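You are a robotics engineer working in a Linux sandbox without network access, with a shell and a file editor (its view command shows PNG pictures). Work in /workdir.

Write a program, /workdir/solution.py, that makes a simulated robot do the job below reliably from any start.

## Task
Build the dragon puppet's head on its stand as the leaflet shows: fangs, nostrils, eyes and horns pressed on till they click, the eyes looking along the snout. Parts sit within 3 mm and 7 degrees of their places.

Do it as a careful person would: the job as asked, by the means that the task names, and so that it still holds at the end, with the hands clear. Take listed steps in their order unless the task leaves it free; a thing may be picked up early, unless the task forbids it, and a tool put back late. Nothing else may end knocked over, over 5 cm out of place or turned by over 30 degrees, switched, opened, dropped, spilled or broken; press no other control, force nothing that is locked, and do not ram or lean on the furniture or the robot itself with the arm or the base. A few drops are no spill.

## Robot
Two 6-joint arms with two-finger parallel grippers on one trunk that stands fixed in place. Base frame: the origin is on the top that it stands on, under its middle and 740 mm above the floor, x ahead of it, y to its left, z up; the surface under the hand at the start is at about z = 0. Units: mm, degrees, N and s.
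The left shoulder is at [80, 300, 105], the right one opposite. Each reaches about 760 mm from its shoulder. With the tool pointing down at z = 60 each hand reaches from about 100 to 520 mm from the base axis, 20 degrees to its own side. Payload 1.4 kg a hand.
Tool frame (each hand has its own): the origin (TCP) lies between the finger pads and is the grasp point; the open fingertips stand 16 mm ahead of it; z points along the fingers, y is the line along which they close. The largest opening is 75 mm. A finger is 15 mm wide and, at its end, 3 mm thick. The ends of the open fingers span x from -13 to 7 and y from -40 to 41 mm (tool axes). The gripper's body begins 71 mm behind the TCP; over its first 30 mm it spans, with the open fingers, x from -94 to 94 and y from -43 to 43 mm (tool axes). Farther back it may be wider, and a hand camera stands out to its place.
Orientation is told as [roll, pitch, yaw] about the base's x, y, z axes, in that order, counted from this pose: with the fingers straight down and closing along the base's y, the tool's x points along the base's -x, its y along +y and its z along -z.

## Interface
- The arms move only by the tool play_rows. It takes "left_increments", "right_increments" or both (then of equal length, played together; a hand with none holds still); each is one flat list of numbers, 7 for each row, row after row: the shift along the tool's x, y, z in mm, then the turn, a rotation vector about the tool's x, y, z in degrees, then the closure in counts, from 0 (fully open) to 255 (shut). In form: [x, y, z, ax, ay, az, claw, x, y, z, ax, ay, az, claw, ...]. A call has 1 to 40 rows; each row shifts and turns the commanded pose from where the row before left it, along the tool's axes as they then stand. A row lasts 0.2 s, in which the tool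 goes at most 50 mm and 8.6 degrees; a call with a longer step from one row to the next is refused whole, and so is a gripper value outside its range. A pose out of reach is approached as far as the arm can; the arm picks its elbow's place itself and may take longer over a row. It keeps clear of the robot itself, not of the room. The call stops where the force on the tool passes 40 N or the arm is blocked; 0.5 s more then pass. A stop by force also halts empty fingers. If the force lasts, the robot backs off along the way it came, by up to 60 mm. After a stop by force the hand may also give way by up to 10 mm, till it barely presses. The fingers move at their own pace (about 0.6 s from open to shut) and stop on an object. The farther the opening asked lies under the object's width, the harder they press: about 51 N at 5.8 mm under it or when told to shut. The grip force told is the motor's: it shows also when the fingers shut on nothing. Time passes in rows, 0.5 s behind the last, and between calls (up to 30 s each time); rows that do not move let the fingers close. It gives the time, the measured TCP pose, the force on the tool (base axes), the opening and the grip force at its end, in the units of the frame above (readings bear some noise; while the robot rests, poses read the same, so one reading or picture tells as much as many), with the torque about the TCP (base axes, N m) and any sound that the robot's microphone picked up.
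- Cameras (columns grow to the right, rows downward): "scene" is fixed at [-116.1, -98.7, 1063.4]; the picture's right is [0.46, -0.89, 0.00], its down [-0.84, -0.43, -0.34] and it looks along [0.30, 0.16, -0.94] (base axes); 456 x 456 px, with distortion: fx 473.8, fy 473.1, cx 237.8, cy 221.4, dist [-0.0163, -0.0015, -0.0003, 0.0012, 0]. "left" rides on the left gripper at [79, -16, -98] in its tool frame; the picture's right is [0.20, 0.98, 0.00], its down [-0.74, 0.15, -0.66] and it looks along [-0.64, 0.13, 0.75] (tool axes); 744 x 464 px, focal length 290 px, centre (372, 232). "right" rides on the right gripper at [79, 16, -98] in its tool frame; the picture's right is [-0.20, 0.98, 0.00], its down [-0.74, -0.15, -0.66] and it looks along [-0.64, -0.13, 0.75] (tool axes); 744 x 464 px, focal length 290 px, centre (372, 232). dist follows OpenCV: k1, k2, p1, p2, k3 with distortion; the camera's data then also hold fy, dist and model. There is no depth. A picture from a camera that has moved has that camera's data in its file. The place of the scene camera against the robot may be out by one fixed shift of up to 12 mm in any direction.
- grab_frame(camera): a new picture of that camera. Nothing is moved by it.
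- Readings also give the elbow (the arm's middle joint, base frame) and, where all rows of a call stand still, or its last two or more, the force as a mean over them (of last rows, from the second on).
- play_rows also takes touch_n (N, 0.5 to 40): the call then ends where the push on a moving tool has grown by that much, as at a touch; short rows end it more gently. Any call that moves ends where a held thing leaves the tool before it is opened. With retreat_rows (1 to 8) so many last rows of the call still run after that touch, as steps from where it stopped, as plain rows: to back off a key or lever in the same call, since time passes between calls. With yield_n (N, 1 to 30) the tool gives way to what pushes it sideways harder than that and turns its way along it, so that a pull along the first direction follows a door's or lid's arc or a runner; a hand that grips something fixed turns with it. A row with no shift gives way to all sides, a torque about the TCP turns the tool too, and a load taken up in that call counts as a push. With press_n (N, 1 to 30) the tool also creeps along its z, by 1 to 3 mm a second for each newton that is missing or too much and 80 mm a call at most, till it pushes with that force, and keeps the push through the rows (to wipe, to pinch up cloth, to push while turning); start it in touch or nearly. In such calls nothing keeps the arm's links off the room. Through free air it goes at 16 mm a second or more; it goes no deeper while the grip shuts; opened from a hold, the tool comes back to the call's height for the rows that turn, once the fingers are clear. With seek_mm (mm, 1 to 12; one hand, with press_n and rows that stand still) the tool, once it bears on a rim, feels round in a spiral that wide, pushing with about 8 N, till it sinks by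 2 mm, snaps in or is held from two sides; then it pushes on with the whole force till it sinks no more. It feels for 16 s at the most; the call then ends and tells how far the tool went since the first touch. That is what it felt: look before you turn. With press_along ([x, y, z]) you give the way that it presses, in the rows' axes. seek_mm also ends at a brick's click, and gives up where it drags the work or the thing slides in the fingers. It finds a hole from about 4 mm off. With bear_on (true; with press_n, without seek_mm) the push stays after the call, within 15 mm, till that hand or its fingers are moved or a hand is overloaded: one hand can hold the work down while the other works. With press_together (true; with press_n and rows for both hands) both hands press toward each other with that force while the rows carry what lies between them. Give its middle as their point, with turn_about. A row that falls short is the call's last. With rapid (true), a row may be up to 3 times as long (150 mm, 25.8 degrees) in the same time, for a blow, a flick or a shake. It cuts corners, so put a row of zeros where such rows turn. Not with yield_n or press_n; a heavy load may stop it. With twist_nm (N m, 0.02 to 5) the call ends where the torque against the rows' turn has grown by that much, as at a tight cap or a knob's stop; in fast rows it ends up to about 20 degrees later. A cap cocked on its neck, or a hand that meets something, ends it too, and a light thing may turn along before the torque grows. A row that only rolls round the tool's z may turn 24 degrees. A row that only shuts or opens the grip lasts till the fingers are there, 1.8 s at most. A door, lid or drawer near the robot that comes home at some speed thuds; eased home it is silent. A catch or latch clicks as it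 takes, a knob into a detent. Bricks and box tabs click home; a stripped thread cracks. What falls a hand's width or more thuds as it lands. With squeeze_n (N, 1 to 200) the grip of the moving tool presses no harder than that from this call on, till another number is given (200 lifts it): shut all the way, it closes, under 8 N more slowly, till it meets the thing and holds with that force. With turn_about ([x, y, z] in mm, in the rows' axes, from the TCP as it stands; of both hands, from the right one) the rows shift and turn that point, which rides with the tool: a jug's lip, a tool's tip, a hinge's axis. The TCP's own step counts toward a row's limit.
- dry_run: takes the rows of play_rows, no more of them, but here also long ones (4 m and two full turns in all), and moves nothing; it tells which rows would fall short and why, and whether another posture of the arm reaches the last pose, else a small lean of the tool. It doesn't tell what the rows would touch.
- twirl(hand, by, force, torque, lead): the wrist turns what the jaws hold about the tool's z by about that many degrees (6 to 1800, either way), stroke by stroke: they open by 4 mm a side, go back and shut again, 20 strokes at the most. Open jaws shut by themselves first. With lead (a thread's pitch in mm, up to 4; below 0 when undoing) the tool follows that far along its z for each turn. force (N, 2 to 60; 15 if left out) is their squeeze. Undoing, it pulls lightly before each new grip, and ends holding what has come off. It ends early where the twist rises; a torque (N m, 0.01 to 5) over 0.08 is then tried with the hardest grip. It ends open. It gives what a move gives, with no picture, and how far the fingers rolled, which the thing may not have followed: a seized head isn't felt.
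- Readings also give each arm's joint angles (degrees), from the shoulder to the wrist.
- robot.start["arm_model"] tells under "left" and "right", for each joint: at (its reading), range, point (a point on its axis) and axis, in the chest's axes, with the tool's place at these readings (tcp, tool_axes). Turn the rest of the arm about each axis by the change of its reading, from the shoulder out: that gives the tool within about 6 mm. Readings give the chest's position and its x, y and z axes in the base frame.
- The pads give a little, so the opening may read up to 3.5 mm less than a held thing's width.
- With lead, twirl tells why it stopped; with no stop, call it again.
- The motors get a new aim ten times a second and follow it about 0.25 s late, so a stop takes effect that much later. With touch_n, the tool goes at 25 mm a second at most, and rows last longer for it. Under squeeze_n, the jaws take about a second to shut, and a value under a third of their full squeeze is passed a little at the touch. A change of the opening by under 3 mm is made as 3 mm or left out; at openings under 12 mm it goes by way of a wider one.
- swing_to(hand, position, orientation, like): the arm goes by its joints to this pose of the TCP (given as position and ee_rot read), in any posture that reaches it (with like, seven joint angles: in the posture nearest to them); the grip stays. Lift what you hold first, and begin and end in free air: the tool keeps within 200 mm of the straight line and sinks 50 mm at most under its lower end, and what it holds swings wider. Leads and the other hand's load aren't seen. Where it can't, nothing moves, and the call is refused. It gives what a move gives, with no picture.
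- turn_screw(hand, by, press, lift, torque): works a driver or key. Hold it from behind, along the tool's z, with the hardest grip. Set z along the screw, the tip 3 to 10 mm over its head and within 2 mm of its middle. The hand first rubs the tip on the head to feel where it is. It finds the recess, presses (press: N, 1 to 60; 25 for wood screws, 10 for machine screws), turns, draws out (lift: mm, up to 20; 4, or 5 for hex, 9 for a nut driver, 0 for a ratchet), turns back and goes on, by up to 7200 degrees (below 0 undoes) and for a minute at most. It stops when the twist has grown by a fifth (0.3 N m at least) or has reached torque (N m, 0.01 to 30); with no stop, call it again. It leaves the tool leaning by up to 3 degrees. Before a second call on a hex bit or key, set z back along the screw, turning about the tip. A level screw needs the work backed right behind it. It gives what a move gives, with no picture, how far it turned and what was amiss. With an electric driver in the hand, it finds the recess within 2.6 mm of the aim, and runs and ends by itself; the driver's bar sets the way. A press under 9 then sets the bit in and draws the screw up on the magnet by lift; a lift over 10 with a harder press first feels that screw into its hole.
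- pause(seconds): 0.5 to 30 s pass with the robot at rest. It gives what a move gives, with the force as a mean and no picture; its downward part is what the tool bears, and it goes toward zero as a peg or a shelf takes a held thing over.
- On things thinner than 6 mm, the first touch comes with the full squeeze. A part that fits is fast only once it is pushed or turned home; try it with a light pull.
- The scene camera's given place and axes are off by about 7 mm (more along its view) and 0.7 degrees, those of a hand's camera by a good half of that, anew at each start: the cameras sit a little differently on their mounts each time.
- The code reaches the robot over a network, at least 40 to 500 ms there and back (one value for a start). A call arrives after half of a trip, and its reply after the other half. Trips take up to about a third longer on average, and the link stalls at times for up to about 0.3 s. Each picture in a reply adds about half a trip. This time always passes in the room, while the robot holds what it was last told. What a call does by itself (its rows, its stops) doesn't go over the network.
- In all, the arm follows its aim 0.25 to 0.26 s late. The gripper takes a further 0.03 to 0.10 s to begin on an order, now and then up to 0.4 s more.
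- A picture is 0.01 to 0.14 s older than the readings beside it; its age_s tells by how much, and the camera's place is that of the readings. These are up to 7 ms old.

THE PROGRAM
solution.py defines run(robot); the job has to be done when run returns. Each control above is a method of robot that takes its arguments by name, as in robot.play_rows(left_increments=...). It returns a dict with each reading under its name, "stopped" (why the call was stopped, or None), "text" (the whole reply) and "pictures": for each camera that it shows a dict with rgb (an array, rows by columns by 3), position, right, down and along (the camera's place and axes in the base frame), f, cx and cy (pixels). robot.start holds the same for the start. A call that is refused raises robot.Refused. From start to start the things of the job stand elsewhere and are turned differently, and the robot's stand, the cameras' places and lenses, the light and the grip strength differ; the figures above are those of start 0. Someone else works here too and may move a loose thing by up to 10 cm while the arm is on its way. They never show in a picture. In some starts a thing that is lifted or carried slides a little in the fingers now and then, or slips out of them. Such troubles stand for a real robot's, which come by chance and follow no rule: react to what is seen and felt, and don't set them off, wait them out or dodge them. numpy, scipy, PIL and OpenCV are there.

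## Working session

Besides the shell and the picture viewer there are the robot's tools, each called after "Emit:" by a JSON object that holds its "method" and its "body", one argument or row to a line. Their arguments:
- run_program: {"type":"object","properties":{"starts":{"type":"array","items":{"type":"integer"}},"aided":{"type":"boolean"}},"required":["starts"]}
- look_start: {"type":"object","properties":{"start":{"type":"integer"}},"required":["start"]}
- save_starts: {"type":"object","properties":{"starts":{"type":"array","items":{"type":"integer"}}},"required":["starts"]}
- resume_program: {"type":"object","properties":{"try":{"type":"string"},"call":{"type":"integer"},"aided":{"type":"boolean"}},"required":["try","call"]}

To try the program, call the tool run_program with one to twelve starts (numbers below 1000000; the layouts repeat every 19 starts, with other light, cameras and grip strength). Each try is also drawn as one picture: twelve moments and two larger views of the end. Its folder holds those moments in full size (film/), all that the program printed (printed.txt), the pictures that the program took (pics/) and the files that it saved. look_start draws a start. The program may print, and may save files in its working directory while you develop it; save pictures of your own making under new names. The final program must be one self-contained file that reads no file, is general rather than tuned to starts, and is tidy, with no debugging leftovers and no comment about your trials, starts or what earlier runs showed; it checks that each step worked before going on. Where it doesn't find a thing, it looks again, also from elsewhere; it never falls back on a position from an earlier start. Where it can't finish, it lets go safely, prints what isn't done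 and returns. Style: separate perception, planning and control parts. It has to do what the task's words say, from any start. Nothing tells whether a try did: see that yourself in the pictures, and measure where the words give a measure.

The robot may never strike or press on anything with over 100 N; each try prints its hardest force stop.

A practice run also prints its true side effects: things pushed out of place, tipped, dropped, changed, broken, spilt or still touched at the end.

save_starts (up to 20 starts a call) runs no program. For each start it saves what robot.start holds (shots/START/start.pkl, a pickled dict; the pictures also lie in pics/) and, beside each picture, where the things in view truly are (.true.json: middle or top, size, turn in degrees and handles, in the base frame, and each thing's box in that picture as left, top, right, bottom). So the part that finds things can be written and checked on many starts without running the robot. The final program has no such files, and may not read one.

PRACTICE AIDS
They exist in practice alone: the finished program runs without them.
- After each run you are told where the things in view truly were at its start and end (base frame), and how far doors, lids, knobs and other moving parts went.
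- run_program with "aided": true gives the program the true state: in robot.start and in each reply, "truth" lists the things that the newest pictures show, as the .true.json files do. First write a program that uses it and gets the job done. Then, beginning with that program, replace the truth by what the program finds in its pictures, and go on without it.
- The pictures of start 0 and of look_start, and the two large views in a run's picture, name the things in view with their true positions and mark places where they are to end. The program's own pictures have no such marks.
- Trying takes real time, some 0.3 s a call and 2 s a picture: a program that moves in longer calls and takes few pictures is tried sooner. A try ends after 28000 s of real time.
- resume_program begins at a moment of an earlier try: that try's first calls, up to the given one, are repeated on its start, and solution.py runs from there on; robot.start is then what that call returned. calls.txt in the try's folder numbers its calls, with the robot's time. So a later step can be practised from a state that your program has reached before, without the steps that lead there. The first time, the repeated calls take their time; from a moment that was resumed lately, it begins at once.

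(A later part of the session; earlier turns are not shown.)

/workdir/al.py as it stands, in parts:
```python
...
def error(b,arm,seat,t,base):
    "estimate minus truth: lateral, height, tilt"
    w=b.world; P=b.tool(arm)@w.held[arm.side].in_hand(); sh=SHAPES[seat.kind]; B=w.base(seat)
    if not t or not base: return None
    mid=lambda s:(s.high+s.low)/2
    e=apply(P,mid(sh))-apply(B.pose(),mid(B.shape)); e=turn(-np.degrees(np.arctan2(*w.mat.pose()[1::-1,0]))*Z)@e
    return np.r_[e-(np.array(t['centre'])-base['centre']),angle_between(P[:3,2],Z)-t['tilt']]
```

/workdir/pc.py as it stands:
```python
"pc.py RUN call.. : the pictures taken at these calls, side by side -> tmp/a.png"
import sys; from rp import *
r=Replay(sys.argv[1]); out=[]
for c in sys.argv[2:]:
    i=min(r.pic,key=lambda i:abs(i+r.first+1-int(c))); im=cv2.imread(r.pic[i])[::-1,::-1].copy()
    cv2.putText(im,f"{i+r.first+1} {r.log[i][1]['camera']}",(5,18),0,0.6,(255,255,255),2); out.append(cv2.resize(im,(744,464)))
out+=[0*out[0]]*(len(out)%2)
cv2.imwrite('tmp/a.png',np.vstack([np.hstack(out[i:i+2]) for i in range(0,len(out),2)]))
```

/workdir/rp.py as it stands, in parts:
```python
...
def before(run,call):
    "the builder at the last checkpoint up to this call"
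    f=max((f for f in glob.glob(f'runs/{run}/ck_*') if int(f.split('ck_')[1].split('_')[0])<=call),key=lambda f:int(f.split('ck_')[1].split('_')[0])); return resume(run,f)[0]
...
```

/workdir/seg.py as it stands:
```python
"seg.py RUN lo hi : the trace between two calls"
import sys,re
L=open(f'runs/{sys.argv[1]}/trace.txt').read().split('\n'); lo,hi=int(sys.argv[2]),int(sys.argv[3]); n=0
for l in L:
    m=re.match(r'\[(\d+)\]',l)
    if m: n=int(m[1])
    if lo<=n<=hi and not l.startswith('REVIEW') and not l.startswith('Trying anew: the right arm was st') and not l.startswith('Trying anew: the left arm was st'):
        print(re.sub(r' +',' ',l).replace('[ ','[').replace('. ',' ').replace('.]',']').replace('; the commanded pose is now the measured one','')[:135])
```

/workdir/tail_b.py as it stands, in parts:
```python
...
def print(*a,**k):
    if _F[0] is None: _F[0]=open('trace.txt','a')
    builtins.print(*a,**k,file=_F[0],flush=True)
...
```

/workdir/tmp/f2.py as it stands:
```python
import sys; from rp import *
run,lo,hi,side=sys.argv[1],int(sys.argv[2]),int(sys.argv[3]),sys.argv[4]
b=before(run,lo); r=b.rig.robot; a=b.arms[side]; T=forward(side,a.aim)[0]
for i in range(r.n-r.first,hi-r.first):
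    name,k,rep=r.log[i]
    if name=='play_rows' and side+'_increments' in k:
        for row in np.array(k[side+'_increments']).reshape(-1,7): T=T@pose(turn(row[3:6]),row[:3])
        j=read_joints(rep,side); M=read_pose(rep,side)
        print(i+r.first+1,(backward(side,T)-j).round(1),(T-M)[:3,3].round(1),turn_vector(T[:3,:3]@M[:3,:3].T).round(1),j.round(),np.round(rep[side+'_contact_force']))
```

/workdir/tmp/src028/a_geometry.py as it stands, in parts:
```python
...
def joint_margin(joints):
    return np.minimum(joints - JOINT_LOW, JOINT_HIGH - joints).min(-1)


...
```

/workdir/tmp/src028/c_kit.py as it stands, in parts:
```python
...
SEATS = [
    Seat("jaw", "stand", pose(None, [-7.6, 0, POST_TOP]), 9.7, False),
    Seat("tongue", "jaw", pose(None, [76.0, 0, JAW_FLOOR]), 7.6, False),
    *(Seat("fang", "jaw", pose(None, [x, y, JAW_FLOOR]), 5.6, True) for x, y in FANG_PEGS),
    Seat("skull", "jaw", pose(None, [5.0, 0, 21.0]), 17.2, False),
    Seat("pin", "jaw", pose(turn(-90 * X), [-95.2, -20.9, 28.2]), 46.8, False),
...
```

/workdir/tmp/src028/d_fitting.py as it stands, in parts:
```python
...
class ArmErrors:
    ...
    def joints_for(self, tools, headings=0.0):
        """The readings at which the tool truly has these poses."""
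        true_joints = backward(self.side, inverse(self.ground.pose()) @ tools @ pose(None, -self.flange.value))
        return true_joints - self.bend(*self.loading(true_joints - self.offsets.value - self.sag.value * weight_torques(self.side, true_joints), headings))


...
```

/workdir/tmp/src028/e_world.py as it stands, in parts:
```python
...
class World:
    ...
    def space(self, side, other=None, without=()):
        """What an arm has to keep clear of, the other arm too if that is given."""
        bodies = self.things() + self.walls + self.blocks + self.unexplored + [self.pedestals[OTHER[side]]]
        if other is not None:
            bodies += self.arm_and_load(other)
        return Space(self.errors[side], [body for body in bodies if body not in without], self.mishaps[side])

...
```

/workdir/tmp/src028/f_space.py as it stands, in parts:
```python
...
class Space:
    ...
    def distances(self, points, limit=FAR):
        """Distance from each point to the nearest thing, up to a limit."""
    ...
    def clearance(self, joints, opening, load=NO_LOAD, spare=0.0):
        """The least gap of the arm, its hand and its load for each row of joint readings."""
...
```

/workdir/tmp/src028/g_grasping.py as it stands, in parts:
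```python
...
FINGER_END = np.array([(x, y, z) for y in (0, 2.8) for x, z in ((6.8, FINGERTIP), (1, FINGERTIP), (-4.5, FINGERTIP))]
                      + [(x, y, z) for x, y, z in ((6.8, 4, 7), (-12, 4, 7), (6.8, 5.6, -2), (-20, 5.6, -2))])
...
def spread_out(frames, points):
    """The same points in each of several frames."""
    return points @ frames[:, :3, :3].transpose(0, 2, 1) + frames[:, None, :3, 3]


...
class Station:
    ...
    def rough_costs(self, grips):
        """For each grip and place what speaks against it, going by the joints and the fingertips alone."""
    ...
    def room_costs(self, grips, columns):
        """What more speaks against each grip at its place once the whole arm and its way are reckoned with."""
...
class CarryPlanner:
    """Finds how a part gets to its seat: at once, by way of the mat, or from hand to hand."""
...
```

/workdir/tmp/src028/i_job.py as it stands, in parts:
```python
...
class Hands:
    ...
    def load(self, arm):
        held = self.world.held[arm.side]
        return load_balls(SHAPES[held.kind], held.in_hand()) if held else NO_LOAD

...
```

```bash
cd /workdir && python3 - <<'E'
import pickle
L=pickle.load(open('runs/030_start1/log.pkl','rb'))
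import numpy as np
np.set_printoptions(suppress=True,precision=2,linewidth=200)
for i in range(241,249):
    n,k,d=L[i]
    if n=='play_rows': print(i+1,d['t'],d['left_position'],d['left_ee_rot'],d['left_contact_force'],d['left_moment'],d['left_opening'],d['left_gripper_force'],d['stopped'])
print(L[247][2]['text'][:700])
E
python3 pc.py 030_start1 241 242
```

```text
243 528.0 [386.1, 40.9, 104.6] [-2.3, -8.7, 2.4] [0.3, -0.5, 7.4] [0.06, -0.05, -0.04] 10.6 60.5 None
244 529.7 [386.6, 40.3, 103.2] [-2.2, -9.1, 2.3] [-0.8, 1.2, 11.5] [0.0, 0.04, -0.02] 10.6 59.8 None
245 531.5 [385.6, 40.5, 101.9] [-1.8, -9.1, 2.1] [-0.1, 1.7, 17.4] [0.0, 0.01, 0.01] 10.6 59.7 None
246 533.2 [385.9, 40.7, 102.7] [-1.9, -9.1, 2.1] [1.0, 0.2, 11.5] [0.07, 0.03, -0.02] 10.6 59.9 None
247 534.4 [385.8, 40.6, 102.6] [-1.9, -9.0, 2.1] [-1.0, 1.0, 9.6] [0.03, -0.04, 0.0] 10.6 60.0 None
248 535.3 [385.6, 41.0, 102.1] [-1.9, -9.0, 2.2] [0.7, -0.6, 0.2] [0.01, 0.0, 0.0] 25.8 0.1 stopped in row 1 (left hand): the force on the tool passed its limit at 40 N (the readings are from after the stop); the commanded pose is now the measured one
249 536.4 [385.6, 41.0, 102.0] [-1.9, -9.0, 2.2] [0.6, -0.3, 0.4] [0.02, -0.02, 0.02] 25.8 0.0 None
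t: 535.3
left_position: [385.6, 41.0, 102.1]
left_ee_rot: [-1.9, -9.0, 2.2]
left_contact_force: [0.7, -0.6, 0.2]
left_mean force: [1.33, 0.14, 11.53]
left_moment: [0.01, 0.0, 0.0]
left_opening: 25.8
left_gripper_force: 0.1
left_joint angles: [36.4, 32.9, 0.0, 66.4, 72.4, 94.1, 38.2]
left_elbow: [192.0, 203.1, 327.0]
right_position: [441.9, -64.1, 151.7]
right_ee_rot: [28.5, -37.2, 37.5]
right_contact_force: [0.0, -0.1, -0.1]
right_mean force: [-0.55, -0.08, -0.5]
right_moment: [-0.01, 0.01, -0.01]
right_opening: 21.7
right_gripper_force: 0.0
right_joint angles: [19.9, 23.8, 0.0, 76.8, 52.0, 52.0, -17.8]
right_elbow: [178.8, -257.1, 347.1]
left joints allow a turn about the tool's z of: [10.0
```

View /workdir/tmp/a.png

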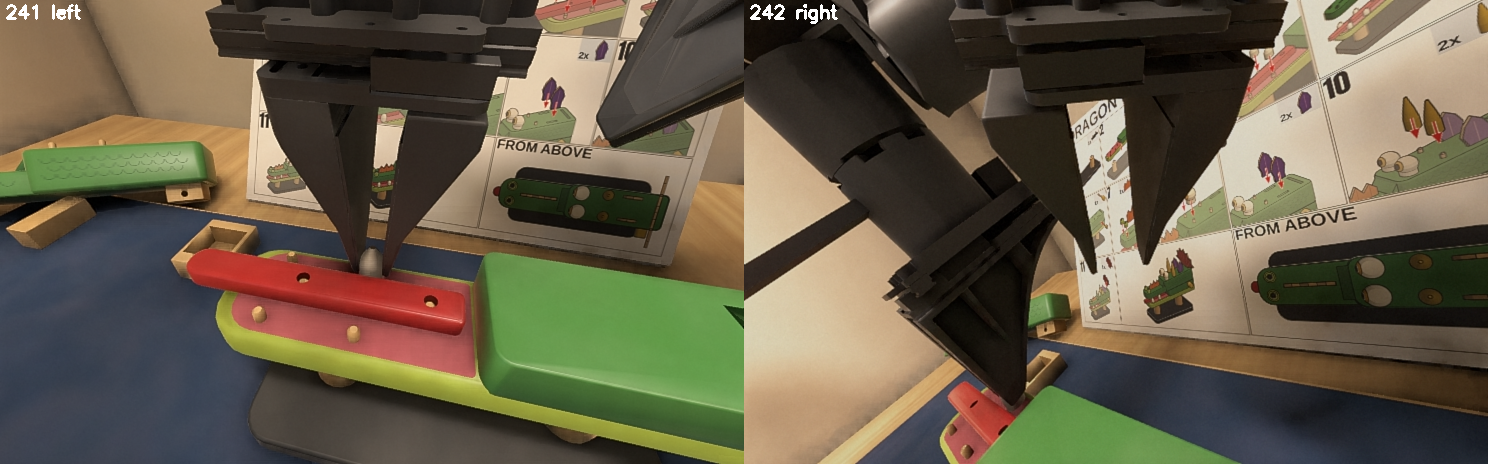

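```bash
cd /workdir && python3 - <<'E'
import pickle
L=pickle.load(open('runs/030_start1/log.pkl','rb'))
for i in (245,247,270,326):
    t=L[i][2]['text'].split('\n')
    print(i+1,[x for x in t if not x.startswith(('left_','right_','chest','t:','truth','truly'))][:6])
E
python3 lg.py 030_start1 252 275 | cut -c1-200
```

```text
246 ['left hand out of reach, approached as far as the arm can: row 6 (row 6: the arm would meet the other arm; short by 4.0 mm and 1.0 degrees)', "left joints allow a turn about the tool's z of: [0.0, -80.0]"]
248 ["left joints allow a turn about the tool's z of: [10.0, -80.0]", 'stops so far: 1, the hardest at 40 N', 'stopped in row 1 (left hand): the force on the tool passed its limit at 40 N (the readings are from after the stop); the commanded pose is now the measured one']
271 ["right joints allow a turn about the tool's z of: [70.0, -160.0]", 'stops so far: 2, the hardest at 40 N', 'stopped in row 7 (right hand): the arm was blocked; the commanded pose is now the measured one']
327 ["right joints allow a turn about the tool's z of: [90.0, -150.0]", 'stops so far: 3, the hardest at 40 N', 'stopped in row 5 (right hand): the arm was blocked; the commanded pose is now the measured one']
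252 r 26 313mm [377.6  35.7 129.3] o 26.6 F [-1. -1. -1.]   
253 pic r
254 r 10 17mm [383.8  36.1 113.9] o 26.6 F [-0. -0.  1.]   
255 pic r
256 r 9 13mm [386.9  35.4 100.5] o 26.6 F [ 1.  1. -0.]   
257 r 5 1mm [386.6  35.3  99.7] o 26.6 F [1. 1. 0.]   
258 r 4 4mm [387.9  35.3 102.5] o 26.6 F [ 2.  0. -0.]   
259 r 4 3mm [387.7  35.8 103.2] o 26.6 F [0. 0. 0.]   
260 pic r
261 r 4 3mm [386.8  34.  101.4] o 26.6 F [ 0. -1. -1.]   
262 r 5 3mm [387.8  34.7 102.4] o 26.6 F [-2. -1. -1.]   
263 r 5 1mm [387.6  34.7 101.2] o 26.6 F [1. 0. 0.]   
264 r 6 1mm [387.7  36.  105.1] o 26.6 F [-0. -0. -0.]   
265 r 3 0mm [387.8  36.1 104.7] o 10.3 F [0. 1. 0.]   
266 r 9 26mm [387.8  35.3 103.6] o 10.3 F [ 0. -1.  6.]   
267 r 7 19mm [387.8  35.2 102.7] o 10.3 F [ 0.  0. 13.]   
268 r 7 18mm [387.3  35.1 102.1] o 10.3 F [-0. -1. 16.]   
269 r 7 18mm [386.4  34.8 100.7] o 10.3 F [-0. -0. 20.]   
270 r 7 17mm [385.6  34.2  96.1] o 10.3 F [-1. -1. 25.]   
271 r 7 16mm [388.6  36.5 104.3] o 10.3 F [1. 1. 3.]  stopped in row 7 (right hand): the arm was blocked; the comm 
272 r 6 1mm [387.6  36.7 104.1] o 10.3 F [ 1. -0.  3.]   
273 r 3 1mm [387.6  36.7 104.1] o 10.3 F [1. 0. 3.]   
274 r 3 0mm [386.   34.9  98.6] o 26.2 F [-0. -0.  2.]   
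275 r 13 28mm [375.7  32.  116.5] o 26.2 F [-1. -2. -1.]   
```

```bash
cd /workdir && python3 seg.py 030_start2 1090 1300 | head -70
```

```text
[1091] pressed [-0.1 1 0.7] [-0.1 0.4 0.1] F [1 0 -1] ['snap']
 l7@168.4 l12@167.9 l16@167.0 l20@165.6 l1@168.5
CHECK eye 0.25 [-0.4 -0.8 -0 -0.1 -0.1 0.1] 0.4 [0.6 -0.1 -0.6 -0.3 -0.9 0 ]
[1104] ear left seat 0.7 lean 32 32 w 4.0 18.0 at [408 -118 13] to [383 119 133]
[1127] found [0 0.76] [-0 0.5 0.2 -0 0 -1 ]
[1131] aligned [-0.6 -0.1 12.1] [-0.3 -0.1 0.1] F [1 -1 1] 
[1133] lowered [0.3 -0.7 0.4] [-0.5 0.1 0.2] F [1 -0 2] 
[1135] inserted [0.6 -0.3 0.4] [-0.4 -0.3 0.3] F [1 -0 2] 
CHECK ear 0.66 [0.4 -0.1 0.1 0.5 -0.9 0 ] 1.2 [0.7 -0.1 -0.4 0.4 -1.2 0 ]
[1147] ear right seat 0.8 lean 37 38 w 4.0 18.0 at [408 -169 13] to [348 120 133]
[1168] found [0 0.77] [0.3 -0.2 -0.1 -0.3 -0.1 -0.4]
[1172] AFRESH right
Trying anew: the right arm is held back.
Trying anew: no way to carry the ear.
Trying anew: no way to carry the ear.
Trying anew: no way to carry the ear.
Trying anew: no way to carry the ear.
Trying anew: no way to carry the ear.
Trying anew: no way to carry the ear.
Trying anew: no way to carry the ear.
Trying anew: no way to carry the ear.
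Trying anew: no way to carry the ear.
Trying anew: no way to carry the ear.
Trying anew: no way to carry the ear.
Trying anew: no way to carry the ear.
Trying anew: no way to carry the ear.
Trying anew: no way to carry the ear.
Trying anew: no way to carry the ear.
Trying anew: no way to carry the ear.
Trying anew: no way to carry the ear.
Trying anew: no way to carry the ear.
Trying anew: no way to carry the ear.
Trying anew: no way to carry the ear.
Trying anew: no way to carry the ear.
Trying anew: no way to carry the ear.
cpu 249 calls 1209
```

```bash
cd /workdir && python3 lg.py 030_start2 1160 1209 | cut -c1-160; cat src/g_grasping.py | sed -n 150,438p
```

```text
1160 r 3 0mm [ 409.  -174.9   50.6] o 3.0 F [-1. -1.  1.]   
1161 r 11 24mm [ 409.  -175.1   72.1] o 3.0 F [ 0.  0. -2.]   
1162 pic r
1163 r 27 429mm [354.6 105.2 194.7] o 3.0 F [-1. -1. -0.]   
1164 pic r
1165 l 40 623mm [271.8  85.5 153.3] o 18.0 F [-0.  1.  0.]   
1166 l 5 25mm [271.4  86.  128.3] o 18.0 F [-0. -0. -0.]   
1167 dry every row is in reach
1168 pic l
1169 r 9 21mm [355.  106.3 181.3] o 3.0 F [1. 1. 3.]   
1170 r 7 5mm [355.7 107.9 179.4] o 3.0 F [-2. -1. -1.]   
1171 r 11 5mm [356.3 108.2 175.9] o 3.0 F [-1. -1. -0.]   
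1172 r 6 6mm [355.7 108.  177.7] o 3.0 F [-1.  1. -0.]   
1173 r 9 15mm [355.5 106.7 196.6] o 3.0 F [-0.  0. -1.]   
1174 l 40 544mm [295.3 454.9 364. ] o 18.0 F [ 1. -1.  1.]   
1175 l 7 85mm [248.2 523.1 377.4] o 18.0 F [ 0. -0.  0.]   
1176 r 26 534mm [ 342.6 -350.6  376.8] o 3.0 F [ 0.  0. -0.]   
1177 pic r
1178 pic r
1179 pic r
1180 pic r
1181 pic r
1182 pic r
1183 pic r
1184 pic r
1185 pic r
1186 pic r
1187 pic r
1188 pic r
1189 pic r
1190 pic r
1191 pic r
1192 pic r
1193 pic r
1194 pic r
1195 pic r
1196 pic r
1197 pic r
1198 pic r
1199 r 23 493mm [312.3 -46.6  65.4] o 3.0 F [-0.  0.  1.]   
1200 pic r
1201 r 10 18mm [312.5 -48.5  46.9] o 3.0 F [-1.  0.  0.]   
1202 r 7 3mm [312.9 -50.5  45.9] o 3.0 F [-0.  0. -1.]   
1203 r 4 1mm [312.7 -50.1  45.9] o 3.0 F [ 1. -0. -1.]   
1204 r 4 1mm [313.9 -50.   47. ] o 3.0 F [-1.  0.  1.]   
1205 r 9 11mm [313.7 -48.6  43.3] o 3.0 F [-1. -1.  2.]   
1206 r 4 6mm [313.5 -48.3  43.5] o 3.0 F [ 0. -0. -1.]   
1207 r 3 0mm [313.4 -48.2  43.5] o 18.0 F [-0. -1. -1.]   
1208 r 13 30mm [290.6 -51.9  57.8] o 18.0 F [ 1.  1. -1.]   
1209 r 23 492mm [ 343.6 -350.3  376.5] o 18.0 F [-0.  0. -1.]   
    sure = [np.full(table.shape, np.inf) for table in tables]
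    for number in range(rounds):
        hope = grips.costs + sum(np.minimum(a, b).min(1) for a, b in zip(tables, sure))
        known = grips.costs + sum(table.min(1) for table in sure)
        open_ = np.nonzero(hope < np.sort(np.r_[known, [np.inf] * keep])[keep - 1] - 0.6)[0]
        if not len(open_):
            break
        rows = open_[np.argsort(hope[open_] + 0.4 * number * RANDOM.random(len(open_)))[:200]]
        for station, table, exact in zip(stations, tables, sure):
            columns = (table[rows] + 0.2 * number * RANDOM.random(table[rows].shape)).argmin(1)
            new = table[rows, columns] < exact[rows].min(1)
            at = rows[new], columns[new]
            exact[at] = table[at] + station.room_costs(chosen(grips, at[0]), at[1])
            table[at] = np.inf
    known = grips.costs + sum(table.min(1) for table in sure)
    best = np.argsort(known)[:min(keep, np.isfinite(known).sum())]
    return chosen(grips._replace(costs=known), best), [table[best].argmin(1) for table in sure]


def plan_poke(space, spots, way, force):
    """A tool pose at which shut fingers can push on one of the spots along a way, and that spot."""
    count = 6000
    axes = frames_along(way + RANDOM.normal(size=(count, 3)) * 0.45, RANDOM.normal(size=(count, 3)))
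    corners = SHUT_TIP @ axes.transpose(0, 2, 1)
    touched = RANDOM.choice(spots, count)
    tools = poses(axes, touched - corners.mean(1) - np.ptp(corners @ way, axis=1)[:, None] / 2 * way)
    joints, back = (space.errors.joints_for(moved_by(tools, -way * height)) for height in (6, STANDOFF))
    beyond = pushing_aims(space.errors.chain_at(joints), touched, force * way)
    margin = np.min([joint_margin(each) for each in (joints, back, joints + beyond)], 0)
    costs = np.where((margin > 2) & (axes[:, :, 2] @ way > 0.55), 3 * np.exp(-np.abs(margin) / 5), np.inf)
    costs += 2 * (1 - axes[:, :, 2] @ way) + 0.05 * norm(beyond[:, 3:]) + space.wariness(tools)
    best = np.argsort(costs)[:min(400, np.isfinite(costs).sum())]
    things = Space(space.errors, [body for body in space.bodies if body.kind not in ("arm", "finger")])
    robot = Space(space.errors, [body for body in space.bodies if body.kind in ("arm", "finger")])
    for postures in (joints[best], back[best]):
        room, apart = things.clearance(postures, 0.0, spare=3.0), robot.clearance(postures, 0.0)
        costs[best] += np.where((room > 2.5) & (apart > 15), 6 * np.exp(-np.abs(apart - 15) / 6), np.inf)
    if not np.isfinite(costs[best]).any():
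        raise NoWay("there is no room for a hand to push")
    index = best[costs[best].argmin()]
    return tools[index], touched[index]


def plan_nudge(space, body, ground):
    """A tool pose from which shut fingers can sweep a part into more room, their shift, and its cost."""
    count, centre = 3000, body.centre()
    points, floor = apply(body.pose(), body.shape.balls(2.0, 0.0)[:, :3]), ground(centre[None])[0]
    points = RANDOM.permutation(points)[:300]
    ways = turns_about(Z, np.arange(0, 360, 10)) @ X
    others = Space(None, [other for other in space.bodies if other.kind != "table" and (other.kind != "mat" or not floor)])
    rooms = np.array([others.distances(points + step * ways[:, None]).min(1) for step in (0, 6, 15, NUDGE)])
    strain = np.min([np.abs(norm((centre + NUDGE * ways - arm_base(side))[:, :2]) - 330) for side in SIDES], 0)
    drawbacks = np.where((rooms[1:] > np.minimum(rooms[0] - 0.3, 5)).all(0) & (ground(centre + 1.5 * NUDGE * ways) == floor),
                         strain / 15 - np.minimum(rooms[-1], 16) / 2, np.inf)
    index = RANDOM.integers(len(ways), size=count)
    ways, heights = ways[index], RANDOM.uniform(floor + 1, points[:, 2].max() - 1.6, count)
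    axes = frames_along(RANDOM.normal(size=(count, 3)) * 0.4 - Z, RANDOM.normal(size=(count, 3)))
    tips = SHUT_TIP @ axes.transpose(0, 2, 1)
    in_lane = (points[:, 2] > heights[:, None]) & (np.abs(np.cross(ways, Z) @ (points - centre).T) < 7)
    behind = np.where(in_lane, ways @ (centre - points).T, 0).max(1) + np.ptp(tips @ ways[..., None], axis=1)[:, 0] / 2 + 2.5
    places = (centre - behind[:, None] * ways - tips.mean(1)) * [1, 1, 0] + (heights - tips[..., 2].min(1))[:, None] * Z
    tools = poses(axes, places)
    stages = [space.errors.joints_for(moved_by(tools, shift))
              for shift in (0 * Z, STANDOFF * Z, 0.3 * NUDGE * ways, NUDGE * ways, NUDGE * ways + STANDOFF * Z)]
    costs = drawbacks[index] + 4 * (heights - floor) / (points[:, 2].max() - floor) + 3 * (axes[:, :, 2] * ways).sum(1) ** 2
    costs[~np.all([reachable(joints) for joints in stages], 0) | ~in_lane.any(1)] = np.inf
    costs[space.distances(spread_out(tools, SHUT_TIP), 3.0).min(1) < 0.3] = np.inf
    best = np.argsort(costs)[:min(300, np.isfinite(costs).sum())]
    for joints in stages:
        best = best[space.clearance(joints[best], 0.0, spare=3.0) > 0.3]
    return [(tools[k], NUDGE * ways[k], costs[k]) for k in best[:1]]


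def resting(kind, up, yaw, spot):
    """The pose of a kind that lies on a spot with its direction up pointing up."""
    shape, rotation = SHAPES[kind], turn(yaw * Z) @ turn_onto(up, Z)
    return pose(rotation, spot + (shape.centre @ up - (shape.points @ up).min()) * Z - rotation @ shape.centre)


def askew(kind, rest, tilt):
    """A resting pose tilted by a rotation vector, still touching the ground."""
    shape = SHAPES[kind]
    tilted = turned_about(rest, turn(tilt), apply(rest, shape.centre))
    return shifted(tilted, (apply(rest, shape.points)[:, 2].min() - apply(tilted, shape.points)[:, 2].min()) * Z)


def fallen(kind, frame):
    """The pose that a part comes to rest in when it is let go askew."""
    tilt = angle_between(frame[:3, 2], Z)
    change = min((tilt - angle_between(up, Z) for up, _ in RESTS[kind]), key=abs)
    return askew(kind, frame, change * unit(np.cross(frame[:3, 2], Z))) if kind in TURNED else frame


def between_hands(side, opening, other_tools, other_opening):
    """About the least gap between one hand and the other at each of some poses in its axes."""
    bodies = hand_bodies(Frame(np.eye(4)), opening) + [fixed("arm", CAMERA_BOX[side], np.eye(4))]
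    balls = hand_balls(OTHER[side], other_opening)
    centres = spread_out(other_tools, balls[:, :3])
    gaps = [body.shape.outside(centres - body.pose()[:3, 3]) - (8 if body.kind == "arm" else 0) for body in bodies]
    return (np.min(gaps, 0) - balls[:, 3]).min(1)


def hand_pairs(kind, side, givers, takers):
    """Yields grips in which both hands can be on a part, the best first: the giver's index, the taker, their cost."""
    first, second = (RANDOM.integers(len(grips.costs), size=30000) for grips in (givers, takers))
    same = np.array(sameness(kind)) if kind not in SPUN else alike_poses(kind, np.eye(4))
    takers = chosen(takers, second)._replace(tools=RANDOM.choice(same, len(second)) @ takers.tools[second])
    relative = np.linalg.inv(givers.tools)[first] @ takers.tools
    tips = norm(relative[:, :3, 3] + 8 * relative[:, :3, 2] - 8 * Z)
    costs = givers.costs[first] + takers.costs + np.maximum(relative[:, 2, 2], 0)
    order = np.argsort(costs + RANDOM.random(len(costs)))
    order = order[(relative[order, 2, 2] < 0.55) & (tips[order] > 4)][:3000]
    for index in order:
        giver, taker = chosen(givers, first[index]), chosen(takers, index)
        coming = relative[index] @ poses(np.eye(3), -np.array([0, 12, STANDOFF])[:, None] * Z)
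        going = moved_by(relative[index], np.array([0, 12, STANDOFF])[:, None] * Z)
        if all(between_hands(side, *state).min() > 3 for state in (
                (giver.widths, coming[:1], taker.widths), (giver.widths, coming, taker.openings),
                (giver.openings, going, taker.widths))):
            yield first[index], taker, costs[index]


def meeting_pose(kind, grips, spaces):
    """A pose of a part in the air at which both arms can have their grips on it."""
    count = 5000
    rotations = Rotation.random(count, RANDOM).as_matrix()
    middles = RANDOM.uniform([190, -170, 110], [400, 170, 330], (count, 3))
    parts = poses(rotations, middles - rotations @ SHAPES[kind].centre)
    costs, postures = middles[:, 2] / 150, {}
    for side, grip in grips.items():
        postures[side] = [spaces[side].errors.joints_for(parts @ grip.tools @ pose(None, -back * Z)) for back in (0, 45)]
        margin = np.min([joint_margin(joints) for joints in postures[side]], 0)
        costs += np.where(margin > 3, 3 * np.exp(-np.abs(margin) / 8), np.inf)
    best = np.argsort(costs)[:min(60, np.isfinite(costs).sum())]
    for side, grip in grips.items():
        load = load_balls(SHAPES[kind], inverse(grip.tools))
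        for joints in postures[side]:
            best = best[spaces[side].clearance(joints[best], grip.openings, load) > 20]
    for index in best:
        links = link_bodies(ToolFrame(spaces["left"].errors, postures["left"][0][index], 0.0))
        if Space(spaces["right"].errors, links).clearance(postures["right"][0][index], grips["right"].openings)[0] > 20:
            return parts[index]
    raise NoWay("the hands cannot meet")


class CarryPlanner:
    """Finds how a part gets to its seat: at once, by way of the mat, or from hand to hand."""

    def __init__(self, world, seat, body=None, side=None):
        """It plans for a body that is yet to be gripped, or for what the hand on one side holds."""
        self.world, self.body, self.kind, self.seat = world, body, seat.kind, seat
        self.spaces = {each: world.space(each, without=[body]) for each in SIDES}
        goal = world.seat_pose(seat)
        self.seating = {each: Station(space, alike_poses(self.kind, goal), (seat.depth + APPROACH) * goal[:3, 2],
                                      0.9 if body else -0.3, -0.5 * PUSH * goal[:3, 2]) for each, space in self.spaces.items()}
        if body:
            self.grips, self.start, self.may_seat = grips_on(self.kind), body.pose(), body.sure
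            self.pick_from(alike_poses(self.kind, self.start))
        else:
            held = world.held[side]
            self.grips = Grips(*(np.array([field]) for field in held.grip._replace(tools=inverse(held.in_hand()), costs=0.0)))
            self.start, self.may_seat = world.tools[side].pose() @ held.in_hand(), held.tries < 2
            self.starts, self.picking = self.start[None], {side: []}

    def pick_from(self, starts):
        self.starts, places = starts, moved_by(starts, self.world.settling(self.body) * Z)
        self.picking = {side: [Station(space, places, 20 * Z)] for side, space in self.spaces.items()}

    def carries(self, side, station, to):
        grips, places = best_grips(self.grips, self.picking[side] + [station])
        return [Carry(side, chosen(grips, 0), self.starts[places[0][0] if self.body else 0], station.places[goal],
                      grips.costs[0], to) for goal in places[-1]]

    def direct(self):
        return [carry for side in self.picking if self.may_seat for carry in self.carries(side, self.seating[side], "seat")]

    def outlook(self):
        """About what it costs to bring the body to its seat, and which arm will go for it."""
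        nearer = min(SIDES, key=lambda side: norm(self.start[:3, 3] - arm_base(side)))
        return min([(carry.cost, carry.side) for carry in self.direct()] + [(20.0, nearer)])

    def stopovers(self):
        """Poses in which the part may be let go, how far askew (0 to 1) each is, and which rest it then comes to."""
        kind, spun, options = self.kind, self.kind in SPUN, []
        ways = RESTS[kind] * ((42 if spun else 120) // len(RESTS[kind]))
        for number, ((up, slant), spot) in enumerate(zip(ways, self.world.free_spots(kind, self.body, len(ways)))):
            for rest in alike_poses(kind, resting(kind, up, RANDOM.uniform(0, 360), spot), 30):
                axis = rest[:3, 1] if spun else turn(RANDOM.uniform(0, 360) * Z) @ X
                if not spun or abs(axis[2]) < 0.55:
                    shares = (0, 0.6, -0.6, 1, -1) if slant and abs(axis[2]) < 0.1 else (0,)
                    options += [(askew(kind, rest, share * slant * axis), abs(share), number) for share in shares]
        return map(np.array, zip(*options))

    def prospects(self):
        """Stopovers and, for each arm, grips, all with about what it takes from there till the part is seated."""
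        places, slants, rests = self.stopovers()
        every, spun = grips_on(self.kind), self.kind in SPUN
        some = chosen(every, RANDOM.permutation(len(every.costs))[:300 if spun else 1200])
        grips, tables, ahead = {}, {}, {}
        for side, space in self.spaces.items():
            finals = best_grips(every, [self.seating[side]], 100 if spun else 400)[0]
            grips[side] = joined(finals, some)
            tables[side] = Station(space, places, 20 * Z).rough_costs(grips[side])
            ahead[side] = np.where(np.arange(len(grips[side].costs)) < len(finals.costs), 0.0, np.inf)
        for _ in range(3):
            from_rest = np.full(rests.max() + 1, np.inf)
            for side, table in tables.items():
                costs = (table + (grips[side].costs + ahead[side])[:, None]).min(0)
                np.minimum.at(from_rest, rests[slants == 0], costs[slants == 0])
            from_place = STOPOVER + slants + from_rest[rests]
            ahead = {side: np.minimum(ahead[side], (table + from_place).min(1)) for side, table in tables.items()}
        grips = {side: each._replace(costs=each.costs + ahead[side]) for side, each in grips.items()}
        return places, from_place, {side: chosen(each, np.isfinite(each.costs)) for side, each in grips.items()}

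    def by_way_of_ground(self, side):
        places, costs, _ = self.prospects
        good = np.isfinite(costs)
        return self.carries(side, Station(self.spaces[side], places[good], 20 * Z, surcharge=costs[good]), "ground") \
            if good.any() else []

    def from_hand_to_hand(self, side):
        givers, starts = best_grips(self.grips, self.picking[side], 250) if self.body else (self.grips, [[0]])
        takers = self.prospects[2][OTHER[side]]
        if not len(givers.costs) or not len(takers.costs):
            return []
        for index, taker, cost in itertools.islice(hand_pairs(self.kind, side, givers, takers), 25):
            giver = chosen(givers, index)
            with contextlib.suppress(NoWay):
                goal = meeting_pose(self.kind, {side: giver, OTHER[side]: taker}, self.spaces)
                return [Carry(side, giver, self.starts[starts[0][index]], goal, HANDOVER + cost, "hand", taker)]
        return []

    def options(self):
        options = self.direct()
        for more, wanted in ((self.by_way_of_ground, GOOD_ENOUGH), (self.from_hand_to_hand, GOOD_ENOUGH + HANDOVER + 2)):
            if min((carry.cost for carry in options), default=np.inf) > wanted:
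                options += [carry._replace(cost=0.8 * carry.cost + 0.6) for side in self.picking for carry in more(side)]
        return options

    def plan(self):
        """The best carry. As a last resort, wide open fingers meet a long part askew and turn it as they close."""
        options = self.options()
        for roll in (10, 20) if self.body and self.kind in ("jaw", "skull") else ():
            if not options:
                self.grips = self.grips._replace(openings=np.minimum(self.grips.widths + 12 + 0.6 * roll, FULL_OPENING))
                self.pick_from(self.start @ [turned_about(np.eye(4), turn(s * roll * X), self.body.shape.centre) for s in (1, -1)])
                options = self.options()
        if not options:
            raise NoGrip(f"no way to carry the {self.kind}")
        return min(options, key=lambda carry: carry.cost)

    def plan_nudge(self):
        """The arm that best sweeps the body into more room, its tool's pose before that, and the shift."""
        options = [(side, *nudge) for side, space in self.spaces.items() for nudge in plan_nudge(space, self.body, self.world.ground)]
        if not options or afloat(self.body, self.world.ground) < -5:
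            raise Trouble(f"no way to get at the {self.kind}")
        return min(options, key=lambda option: option[-1])[:-1]

    def plan_release(self):
        """A carry that puts the held part down anywhere."""
        (side,), up = self.picking, self.start[2, :3]
        as_held = [resting(self.kind, up, RANDOM.uniform(0, 360), spot) for spot in self.world.free_spots(self.kind, None, 200)]
        for places in (next(self.stopovers()), np.array(as_held)):
            for carry in self.carries(side, Station(self.spaces[side], places, 20 * Z), "ground"):
                return carry
        raise NoWay(f"there is no place to put the {self.kind} down")

    def plan_press(self):
        """A grip in which to press the body home, such that the other hand can hold the head down."""
        goal = self.world.seat_pose(self.seat)
        options, goals, up = [], alike_poses(self.kind, goal), goal[:3, 2]
        for side, space in self.spaces.items():
            grips, (places,) = best_grips(self.grips, [Station(space, goals, 0 * Z, 0.9, -3 * PUSH * up)], 4)
            options += [Carry(side, chosen(grips, k), shifted(goals[place], self.body.rise * up), goals[place], grips.costs[k], "seat")
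                        for k, place in enumerate(places)]
        for carry in sorted(options, key=lambda carry: carry.cost + RANDOM.random()):
            if self.can_hold_down(carry):
                return carry
        raise Trouble(f"no way to press the {self.kind}")

    def can_hold_down(self, carry):
        spots, errors = self.world.holding_spots(self.seat), self.spaces[carry.side].errors
        if not len(spots) or not self.seat.clicks:
            return True
        arm = arm_bodies(ToolFrame(errors, errors.joints_for(carry.goal @ carry.grip.tools), 0.0), carry.grip.widths)
        space = self.spaces[OTHER[carry.side]]
        with contextlib.suppress(NoWay):
            return plan_poke(Space(space.errors, space.bodies + arm), apply(self.world.base(self.seat).pose(), spots), -Z, HOLD_DOWN)
```

```bash
cd /workdir && sed -n 1,149p src/g_grasping.py; cat rp.py | head -50; ls runs/030_start2/ck_11[4-8]*
```

```text
# ======================================================================
# Planning: grips and ways to carry a part
# ======================================================================

STANDOFF = 28.0
HOVER, APPROACH = 2.5, 13.0
PUSH = 30.0
HOLD_DOWN = 14.0
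NUDGE = 32.0
GOOD_ENOUGH, STOPOVER, HANDOVER = 4.5, 2.0, 4.0
HAND_CORNERS = np.array([(104, 0, -93), (104, 0, -126), (-60, 0, -38)] + [(x, y, -66) for x in (-97, -45, 7) for y in (-46, 46)])
SHUT_TIP = block(-4.5, 6.8, -2.7, 2.7, FINGERTIP, FINGERTIP)
FINGER_END = np.array([(x, y, z) for y in (0, 2.8) for x, z in ((6.8, FINGERTIP), (1, FINGERTIP), (-4.5, FINGERTIP))]
                      + [(x, y, z) for x, y, z in ((6.8, 4, 7), (-12, 4, 7), (6.8, 5.6, -2), (-20, 5.6, -2))])

# Grips: the tool's pose in the part's axes, the part's width, how far to open round it, and what speaks against it.
Grips = collections.namedtuple("Grips", "tools widths openings costs")
# One carry: the arm, its grip, the part's pose before and after, its cost, whether it ends at
# the "seat", on the "ground" or in the other "hand", and the grip that the other hand then takes.
Carry = collections.namedtuple("Carry", "side grip start goal cost to onward", defaults=[None])


def chosen(grips, index):
    return Grips(*(field[index] for field in grips))


def joined(*several):
    return Grips(*map(np.concatenate, zip(*several)))


def spread_out(frames, points):
    """The same points in each of several frames."""
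    return points @ frames[:, :3, :3].transpose(0, 2, 1) + frames[:, None, :3, 3]


def pad_margin(x, z):
    """How far points (tool axes) lie within the face of a finger."""
    return np.min([FINGERTIP - 0.7 - z, 6.6 - x, (x + 5 + 0.9 * (13.7 - z)) * 0.74, z + 16], 0)


def grips_in(kind, zone, count):
    """Random grips in a zone of a kind that lie well on the pads and leave the rest of the part alone."""
    across = zone.across * RANDOM.choice([-1, 1], (count, 1))
    # Cubing draws a share of the directions toward the part's own axes.
    along = unit(np.cross(across, RANDOM.normal(size=(count, 3)) ** RANDOM.choice([1, 1, 3], (count, 1)) + 1e-6))
    axes = np.stack([np.cross(across, along), across, along], -1)
    on_pad = np.c_[RANDOM.uniform(-5, 3, count), np.zeros(count), np.minimum(RANDOM.uniform(2, 14, count), 13)]
    tools = poses(axes, RANDOM.choice(zone.points, count) - (axes @ on_pad[..., None])[..., 0])
    # Fingers that reach below the part's shoulder would meet its seat first, so most are lifted clear of that.
    lowest = (tools[:, 2, :3] @ (FINGER_END * [1, 0, 1]).T).min(1) + tools[:, 2, 3]
    lift = np.maximum(SHOULDERS.get(kind, -np.inf) + RANDOM.uniform(1.3, 3.0, count) - lowest, 0)
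    tools[:, 2, 3] += np.where((lift < 7) & (RANDOM.random(count) < 0.8), lift, 0)
    local = (zone.points - tools[:, None, :3, 3]) @ axes
    cover = np.clip(pad_margin(local[..., 0], local[..., 2]) / 2.0, 0, 1).sum(1) / zone.enough
    spare = RANDOM.choice([5.5, 9.0, 14.0], count)
    grips = Grips(tools, np.full(count, zone.width), np.minimum(zone.width + spare, FULL_OPENING),
                  zone.drawback + 5 * (1 - np.minimum(cover, 1)) + 0.4 * (spare < 10) + 1.2 * (spare < 7))
    grips = chosen(grips, cover > 0.5)
    hand = spread_out(grips.tools, hand_balls("left", zone.width + 1.5)[:, :3])
    near = norm(hand - SHAPES[kind].centre) < SHAPES[kind].radius
    clash = np.zeros(near.shape, bool)
    clash[near] = SHAPES[kind].contains(hand[near], 0.2)
    return chosen(grips, ~clash.any(1))


@functools.cache
def grips_on(kind):
    count = 3000 if kind in SPUN else 9000 if kind == "eye" else 5000
    grips = joined(*(grips_in(kind, zone, count) for zone in ZONES[kind]))
    if kind == "eye":
        spins = poses(turns_about(Z, RANDOM.uniform(0, 360, len(grips.tools))), np.zeros(3))
        grips = grips._replace(tools=spins @ grips.tools)
    return grips


def alike_poses(kind, frame, step=12):
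    """All poses that leave a part as it is at this one."""
    if kind not in SPUN:
        return frame @ np.array(sameness(kind))
    towards = Z if abs(frame[2, 2]) < 0.95 else X
    return pose(frames_along(frame[:3, 2], towards), frame[:3, 3]) @ poses(turns_about(Z, np.arange(0, 360, step)), np.zeros(3))


def pushing_aims(chain, point, force):
    """How far beyond its joints an arm has to aim to push with a force at a point."""
    return joint_torques(chain, point, force) / STIFFNESS


def leverage(chain, place):
    """How far (degrees a newton) the wrist has to aim beyond itself to press a part home."""
    return norm(pushing_aims(chain, place[..., :3, 3], -place[..., :3, 2])[..., 3:])


class Station:
    """Places at which a hand may be on a part. It comes with open fingers along its z, and carries along lift."""

    def __init__(self, space, places, lift, least=0.2, push=None, surcharge=0.0):
        self.space, self.places, self.lift, self.least, self.push = space, places, lift, least, push
        self.surcharge = surcharge + np.zeros(len(places))

    def rough_costs(self, grips):
        """For each grip and place what speaks against it, going by the joints and the fingertips alone."""
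        errors, tools = self.space.errors, self.places[None] @ grips.tools[:, None]
        lowest = (tools[..., 2, :3] @ HAND_CORNERS.T).min(-1) + tools[..., 2, 3]
        rows, columns = np.nonzero((lowest > 3) & (tools[..., 2, 2] < 0.5))
        joints = backward(errors.side, inverse(errors.ground.pose()) @ tools[rows, columns]) - errors.offsets.value
        good = reachable(joints, 2)
        rows, columns, joints = rows[good], columns[good], joints[good]
        tools = tools[rows, columns]
        cost = 3 * np.exp(-joint_margin(joints) / 4) + self.surcharge[columns] + self.space.wariness(tools)
        room = self.space.distances(spread_out(tools, HAND_CORNERS), 20.0).min(1) - 3
        cost += np.where(room > 0, 2.5 * np.exp(-np.abs(room) / 6), np.inf)
        if self.push is not None:
            beyond = pushing_aims(errors.chain(joints + errors.offsets.value), self.places[columns, :3, 3], self.push)
            cost += 0.05 * norm(beyond[:, 3:]) + 0.2 * np.maximum(0, -joint_margin(joints + beyond))
        for s, widths in itertools.product((1, -1), (grips.widths, grips.openings)):
            live = np.nonzero(np.isfinite(cost))[0]
            ends = (FINGER_END + widths[rows[live], None, None] / 2 * Y) * [1, s, 1]
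            room = self.space.distances(spread_out(tools[live], ends), 6.0).min(1)
            cost[live] += np.where(room > self.least, 0.6 * np.exp(-np.maximum(room - self.least, 0)), np.inf)
        costs = np.full((len(grips.tools), len(self.places)), np.inf)
        costs[rows, columns] = cost
        return costs

    def room_costs(self, grips, columns):
        """What more speaks against each grip at its place once the whole arm and its way are reckoned with."""
        tools = self.places[columns] @ grips.tools
        costs = np.zeros(len(tools))
        for shift, widths in ((0 * Z, grips.openings), (-STANDOFF * tools[:, :3, 2], grips.openings),
                              (-0.4 * STANDOFF * tools[:, :3, 2], grips.openings), (self.lift, grips.widths)):
            for width in np.unique(widths):
                todo = np.nonzero((widths == width) & np.isfinite(costs))[0]
                if len(todo):
                    joints = self.space.errors.joints_for(moved_by(tools, shift)[todo])
                    room = self.space.clearance(joints, width, spare=3.0)
                    costs[todo] += np.where((room > self.least) & reachable(joints, 1.5),
                                            0.4 * np.exp(-np.maximum(room, 0) / 2), np.inf)
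        return costs


def best_grips(grips, stations, keep=1, rounds=12):
    """The grips that serve best at all the stations, with their whole costs, and for each its place in each."""
    tables = []
    for station in stations:
        table = station.rough_costs(grips)
        good = np.isfinite(table).any(1)
        grips, tables = chosen(grips, good), [earlier[good] for earlier in tables + [table]]
"offline replay of a logged try"
from dv import *
exec(compile(open('devlog.py').read(),'devlog.py','exec'))
class Replay:
    class Refused(Exception): pass
    def __init__(s,run):
        s.dir=sorted(glob.glob(f'runs/{run}'))[-1]; s.log=pickle.load(open(s.dir+'/log.pkl','rb')); s.n=0
        s.end=max(int(f.split('ck_')[1].split('_')[0]) for f in glob.glob(s.dir+'/ck_*')); s.first=s.end-len(s.log)
        s.pics=sorted(glob.glob(s.dir+'/pics/*.png'),key=lambda f:int(f.split('/')[-1].split('_')[0])); grabs=[i for i,l in enumerate(s.log) if l[0]=='grab_frame']
        s.pic=dict(zip(grabs,s.pics[len(s.pics)-len(grabs):]))
    def reply(s,i):
        d=dict(s.log[i][2])
        if i in s.pic: d['pictures']={c:dict(p,rgb=cv2.imread(s.pic[i])[:,:,::-1]) for c,p in d['pictures'].items()}
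        return d
    def __getattr__(s,name):
        def g(**k):
            i=s.n-s.first
            if i>=len(s.log) or s.log[i][0]!=name: raise EOFError(f'replay diverged at {s.n}')
            s.n+=1; return s.reply(i)
        return g
def resume(run,ck):
    r=Replay(run); f=ck if '/' in str(ck) else glob.glob(f'{r.dir}/ck_{ck}_*')[0]; return load_state(open(f,'rb').read(),r)
def before(run,call):
    "the builder at the last checkpoint up to this call"
    f=max((f for f in glob.glob(f'runs/{run}/ck_*') if int(f.split('ck_')[1].split('_')[0])<=call),key=lambda f:int(f.split('ck_')[1].split('_')[0])); return resume(run,f)[0]
def views_in(b,lo,hi):
    "the views of calls lo..hi, from the builder's checkpoint on"
    r=b.rig.robot; out=[]
    for i in range(r.n-r.first,hi-r.first):
        if r.log[i][0]=='play_rows':
            for a in b.arms.values(): a.read(r.log[i][2])
        elif i+r.first+1>=lo and r.log[i][0]=='grab_frame':
            s=r.log[i][1]['camera']; out.append(b.world.hand_view(r.reply(i)['pictures'][s],b.arms[s],b.arms[OTHER[s]]))
    r.n=hi; return out
runs/030_start2/ck_1140_s14.bin
runs/030_start2/ck_1161_s14.bin
runs/030_start2/ck_1176_s14.bin
runs/030_start2/ck_1177_s14.bin
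runs/030_start2/ck_1178_s14.bin
runs/030_start2/ck_1179_s14.bin
runs/030_start2/ck_1180_s14.bin
runs/030_start2/ck_1181_s14.bin
runs/030_start2/ck_1182_s14.bin
runs/030_start2/ck_1183_s14.bin
runs/030_start2/ck_1184_s14.bin
runs/030_start2/ck_1185_s14.bin
runs/030_start2/ck_1186_s14.bin
runs/030_start2/ck_1187_s14.bin
runs/030_start2/ck_1188_s14.bin
runs/030_start2/ck_1189_s14.bin
```

```bash
cd /workdir && export OMP_NUM_THREADS=1 OPENBLAS_NUM_THREADS=1 && cat > tmp/g1.py <<'E'
from rp import *
for c in (1161,1176,1180):
    b=before('030_start2',c); w=b.world; h=w.held['right']; seat=SEATS[14]
    p=CarryPlanner(w,seat,side='right'); st=p.seating['right']
    print(c,h.tries,h.error.value.round(1),len(w.mishaps['right']))
    print(st.rough_costs(p.grips))
    tools=st.places@p.grips.tools[0]; j=w.errors['right'].joints_for(tools); print(j.round(1),joint_margin(j))
    print([st.room_costs(p.grips,np.array([k])) for k in range(len(tools))])
    print(st.space.clearance(j,18.0,spare=3.0))
    ends=(FINGER_END+9*Y); print([st.space.distances(spread_out(tools,ends*[1,s,1]),6.).min(1) for s in (1,-1)])
    ends=(FINGER_END+2*Y); print([st.space.distances(spread_out(tools,ends*[1,s,1]),6.).min(1) for s in (1,-1)])
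E
PYTHONPATH=.:$PYTHONPATH python3 tmp/g1.py; python3 tmp/f2.py 030_start2 1163 1174 right | cut -c1-200; sed -n 1,298p src/f_space.py | grep -n "def \|^class " 
```

```text
1161 0 [0. 0. 0. 0. 0. 0.] 0
[[ inf 0.65]]
[[ 57.7  64.1  13.6 137.5 107.6 155.3]
 [ 48.5  37.7  47.6  65.7  65.2 -32.2]] [-49.52  14.57]
[array([inf]), array([0.])]
[-5.88 11.2 ]
[array([6., 6.]), array([6., 6.])]
[array([6., 6.]), array([6., 6.])]
1176 1 [ 0.3 -0.2 -0.1 -0.3 -0.1 -0.4] 1
[[ inf 3.68]]
[[ 57.7  64.   13.6 137.4 107.7 155.3]
 [ 48.5  38.6  45.8  67.2  65.  -32.3]] [-49.36  12.84]
[array([inf]), array([inf])]
[-5.56 10.88]
[array([6., 6.]), array([6., 6.])]
[array([6., 6.]), array([6., 6.])]
1180 1 [0. 0. 0. 0. 0. 0.] 1
[[ inf 3.66]]
[[ 57.7  64.1  13.6 137.7 107.5 155.2]
 [ 48.5  38.   46.9  66.3  65.1 -32.2]] [-49.67  13.92]
[array([inf]), array([inf])]
[-6.1 11.2]
[array([6., 6.]), array([6., 6.])]
[array([6., 6.]), array([6., 6.])]
1163 [-0.1  1.6 -4.1  2.4  0.4 -0.4] [ 2.9 -0.5  4.8] [-0.1 -0.6  0. ] [ 48.  40.  37.  73.  65. -32.] [-1. -1. -0.]
1169 [-0.1  2.  -3.5  2.7  0.2 -0.8] [ 1.4 -1.  -2.3] [-1.1  0.2  0.5] [ 48.  40.  41.  71.  65. -32.] [1. 1. 3.]
1170 [-0.   0.2 -0.3  0.7  0.3 -0.7] [ 0.5 -2.1 -1.2] [-0.6 -0.3  0.3] [ 48.  42.  37.  73.  65. -32.] [-2. -1. -1.]
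1171 [ 0.  -0.  -1.6  1.4  0.5 -0.5] [ 0.1 -2.2  6.7] [-0.  -0.8  0.2] [ 48.  41.  40.  72.  65. -32.] [-1. -1. -0.]
1172 [ 0.  -0.1 -2.1  1.5  0.5 -0.5] [ 0.5 -2.1  9.7] [ 0.2 -1.1  0.2] [ 48.  41.  40.  71.  65. -32.] [-1.  1. -0.]
1173 [-0.   0.4 -2.3  1.5  0.2 -0.6] [ 0.5 -1.5  6.2] [ 0.1 -0.7  0.3] [ 49.  43.  32.  76.  65. -32.] [-0.  0. -1.]
15:def finger_balls(s):
22:def hand_balls(side, opening, spare=0.0):
29:def load_balls(shape, in_hand):
34:def from_segment(points, start, end):
41:class Space:
44:    def __init__(self, errors, bodies, mishaps=()):
54:    def wariness(self, tools):
62:    def distances(self, points, limit=FAR):
81:    def clearance(self, joints, opening, load=NO_LOAD, spare=0.0):
107:def stretch(a, b):
112:def between(a, b, step):
116:def find_path(space, start, goal, opening, load, room):
121:    def clear(a, b):
131:    def grow(tree, towards, most):
140:    def trace(node):
155:def shortened(path, clear):
163:def raised(space, joints, opening, load, room):
175:def high_path(space, start, goal, opening, load, room):
190:def way_out(space, start, opening, load):
197:def reachable(joints, margin=3.0):
201:def viewpoints(errors, targets, distances, flattest, count=12000):
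215:def in_open_view(cameras, points):
222:def covering_views(spaces, cells, distances, times, most, room, seen_from=()):
252:def telling(view, bodies, placed, origin):
265:def telling_views(space, opening, part, anchors, around, count, taken=(), room=ROOMY):
277:    def gain(view, placed):
```

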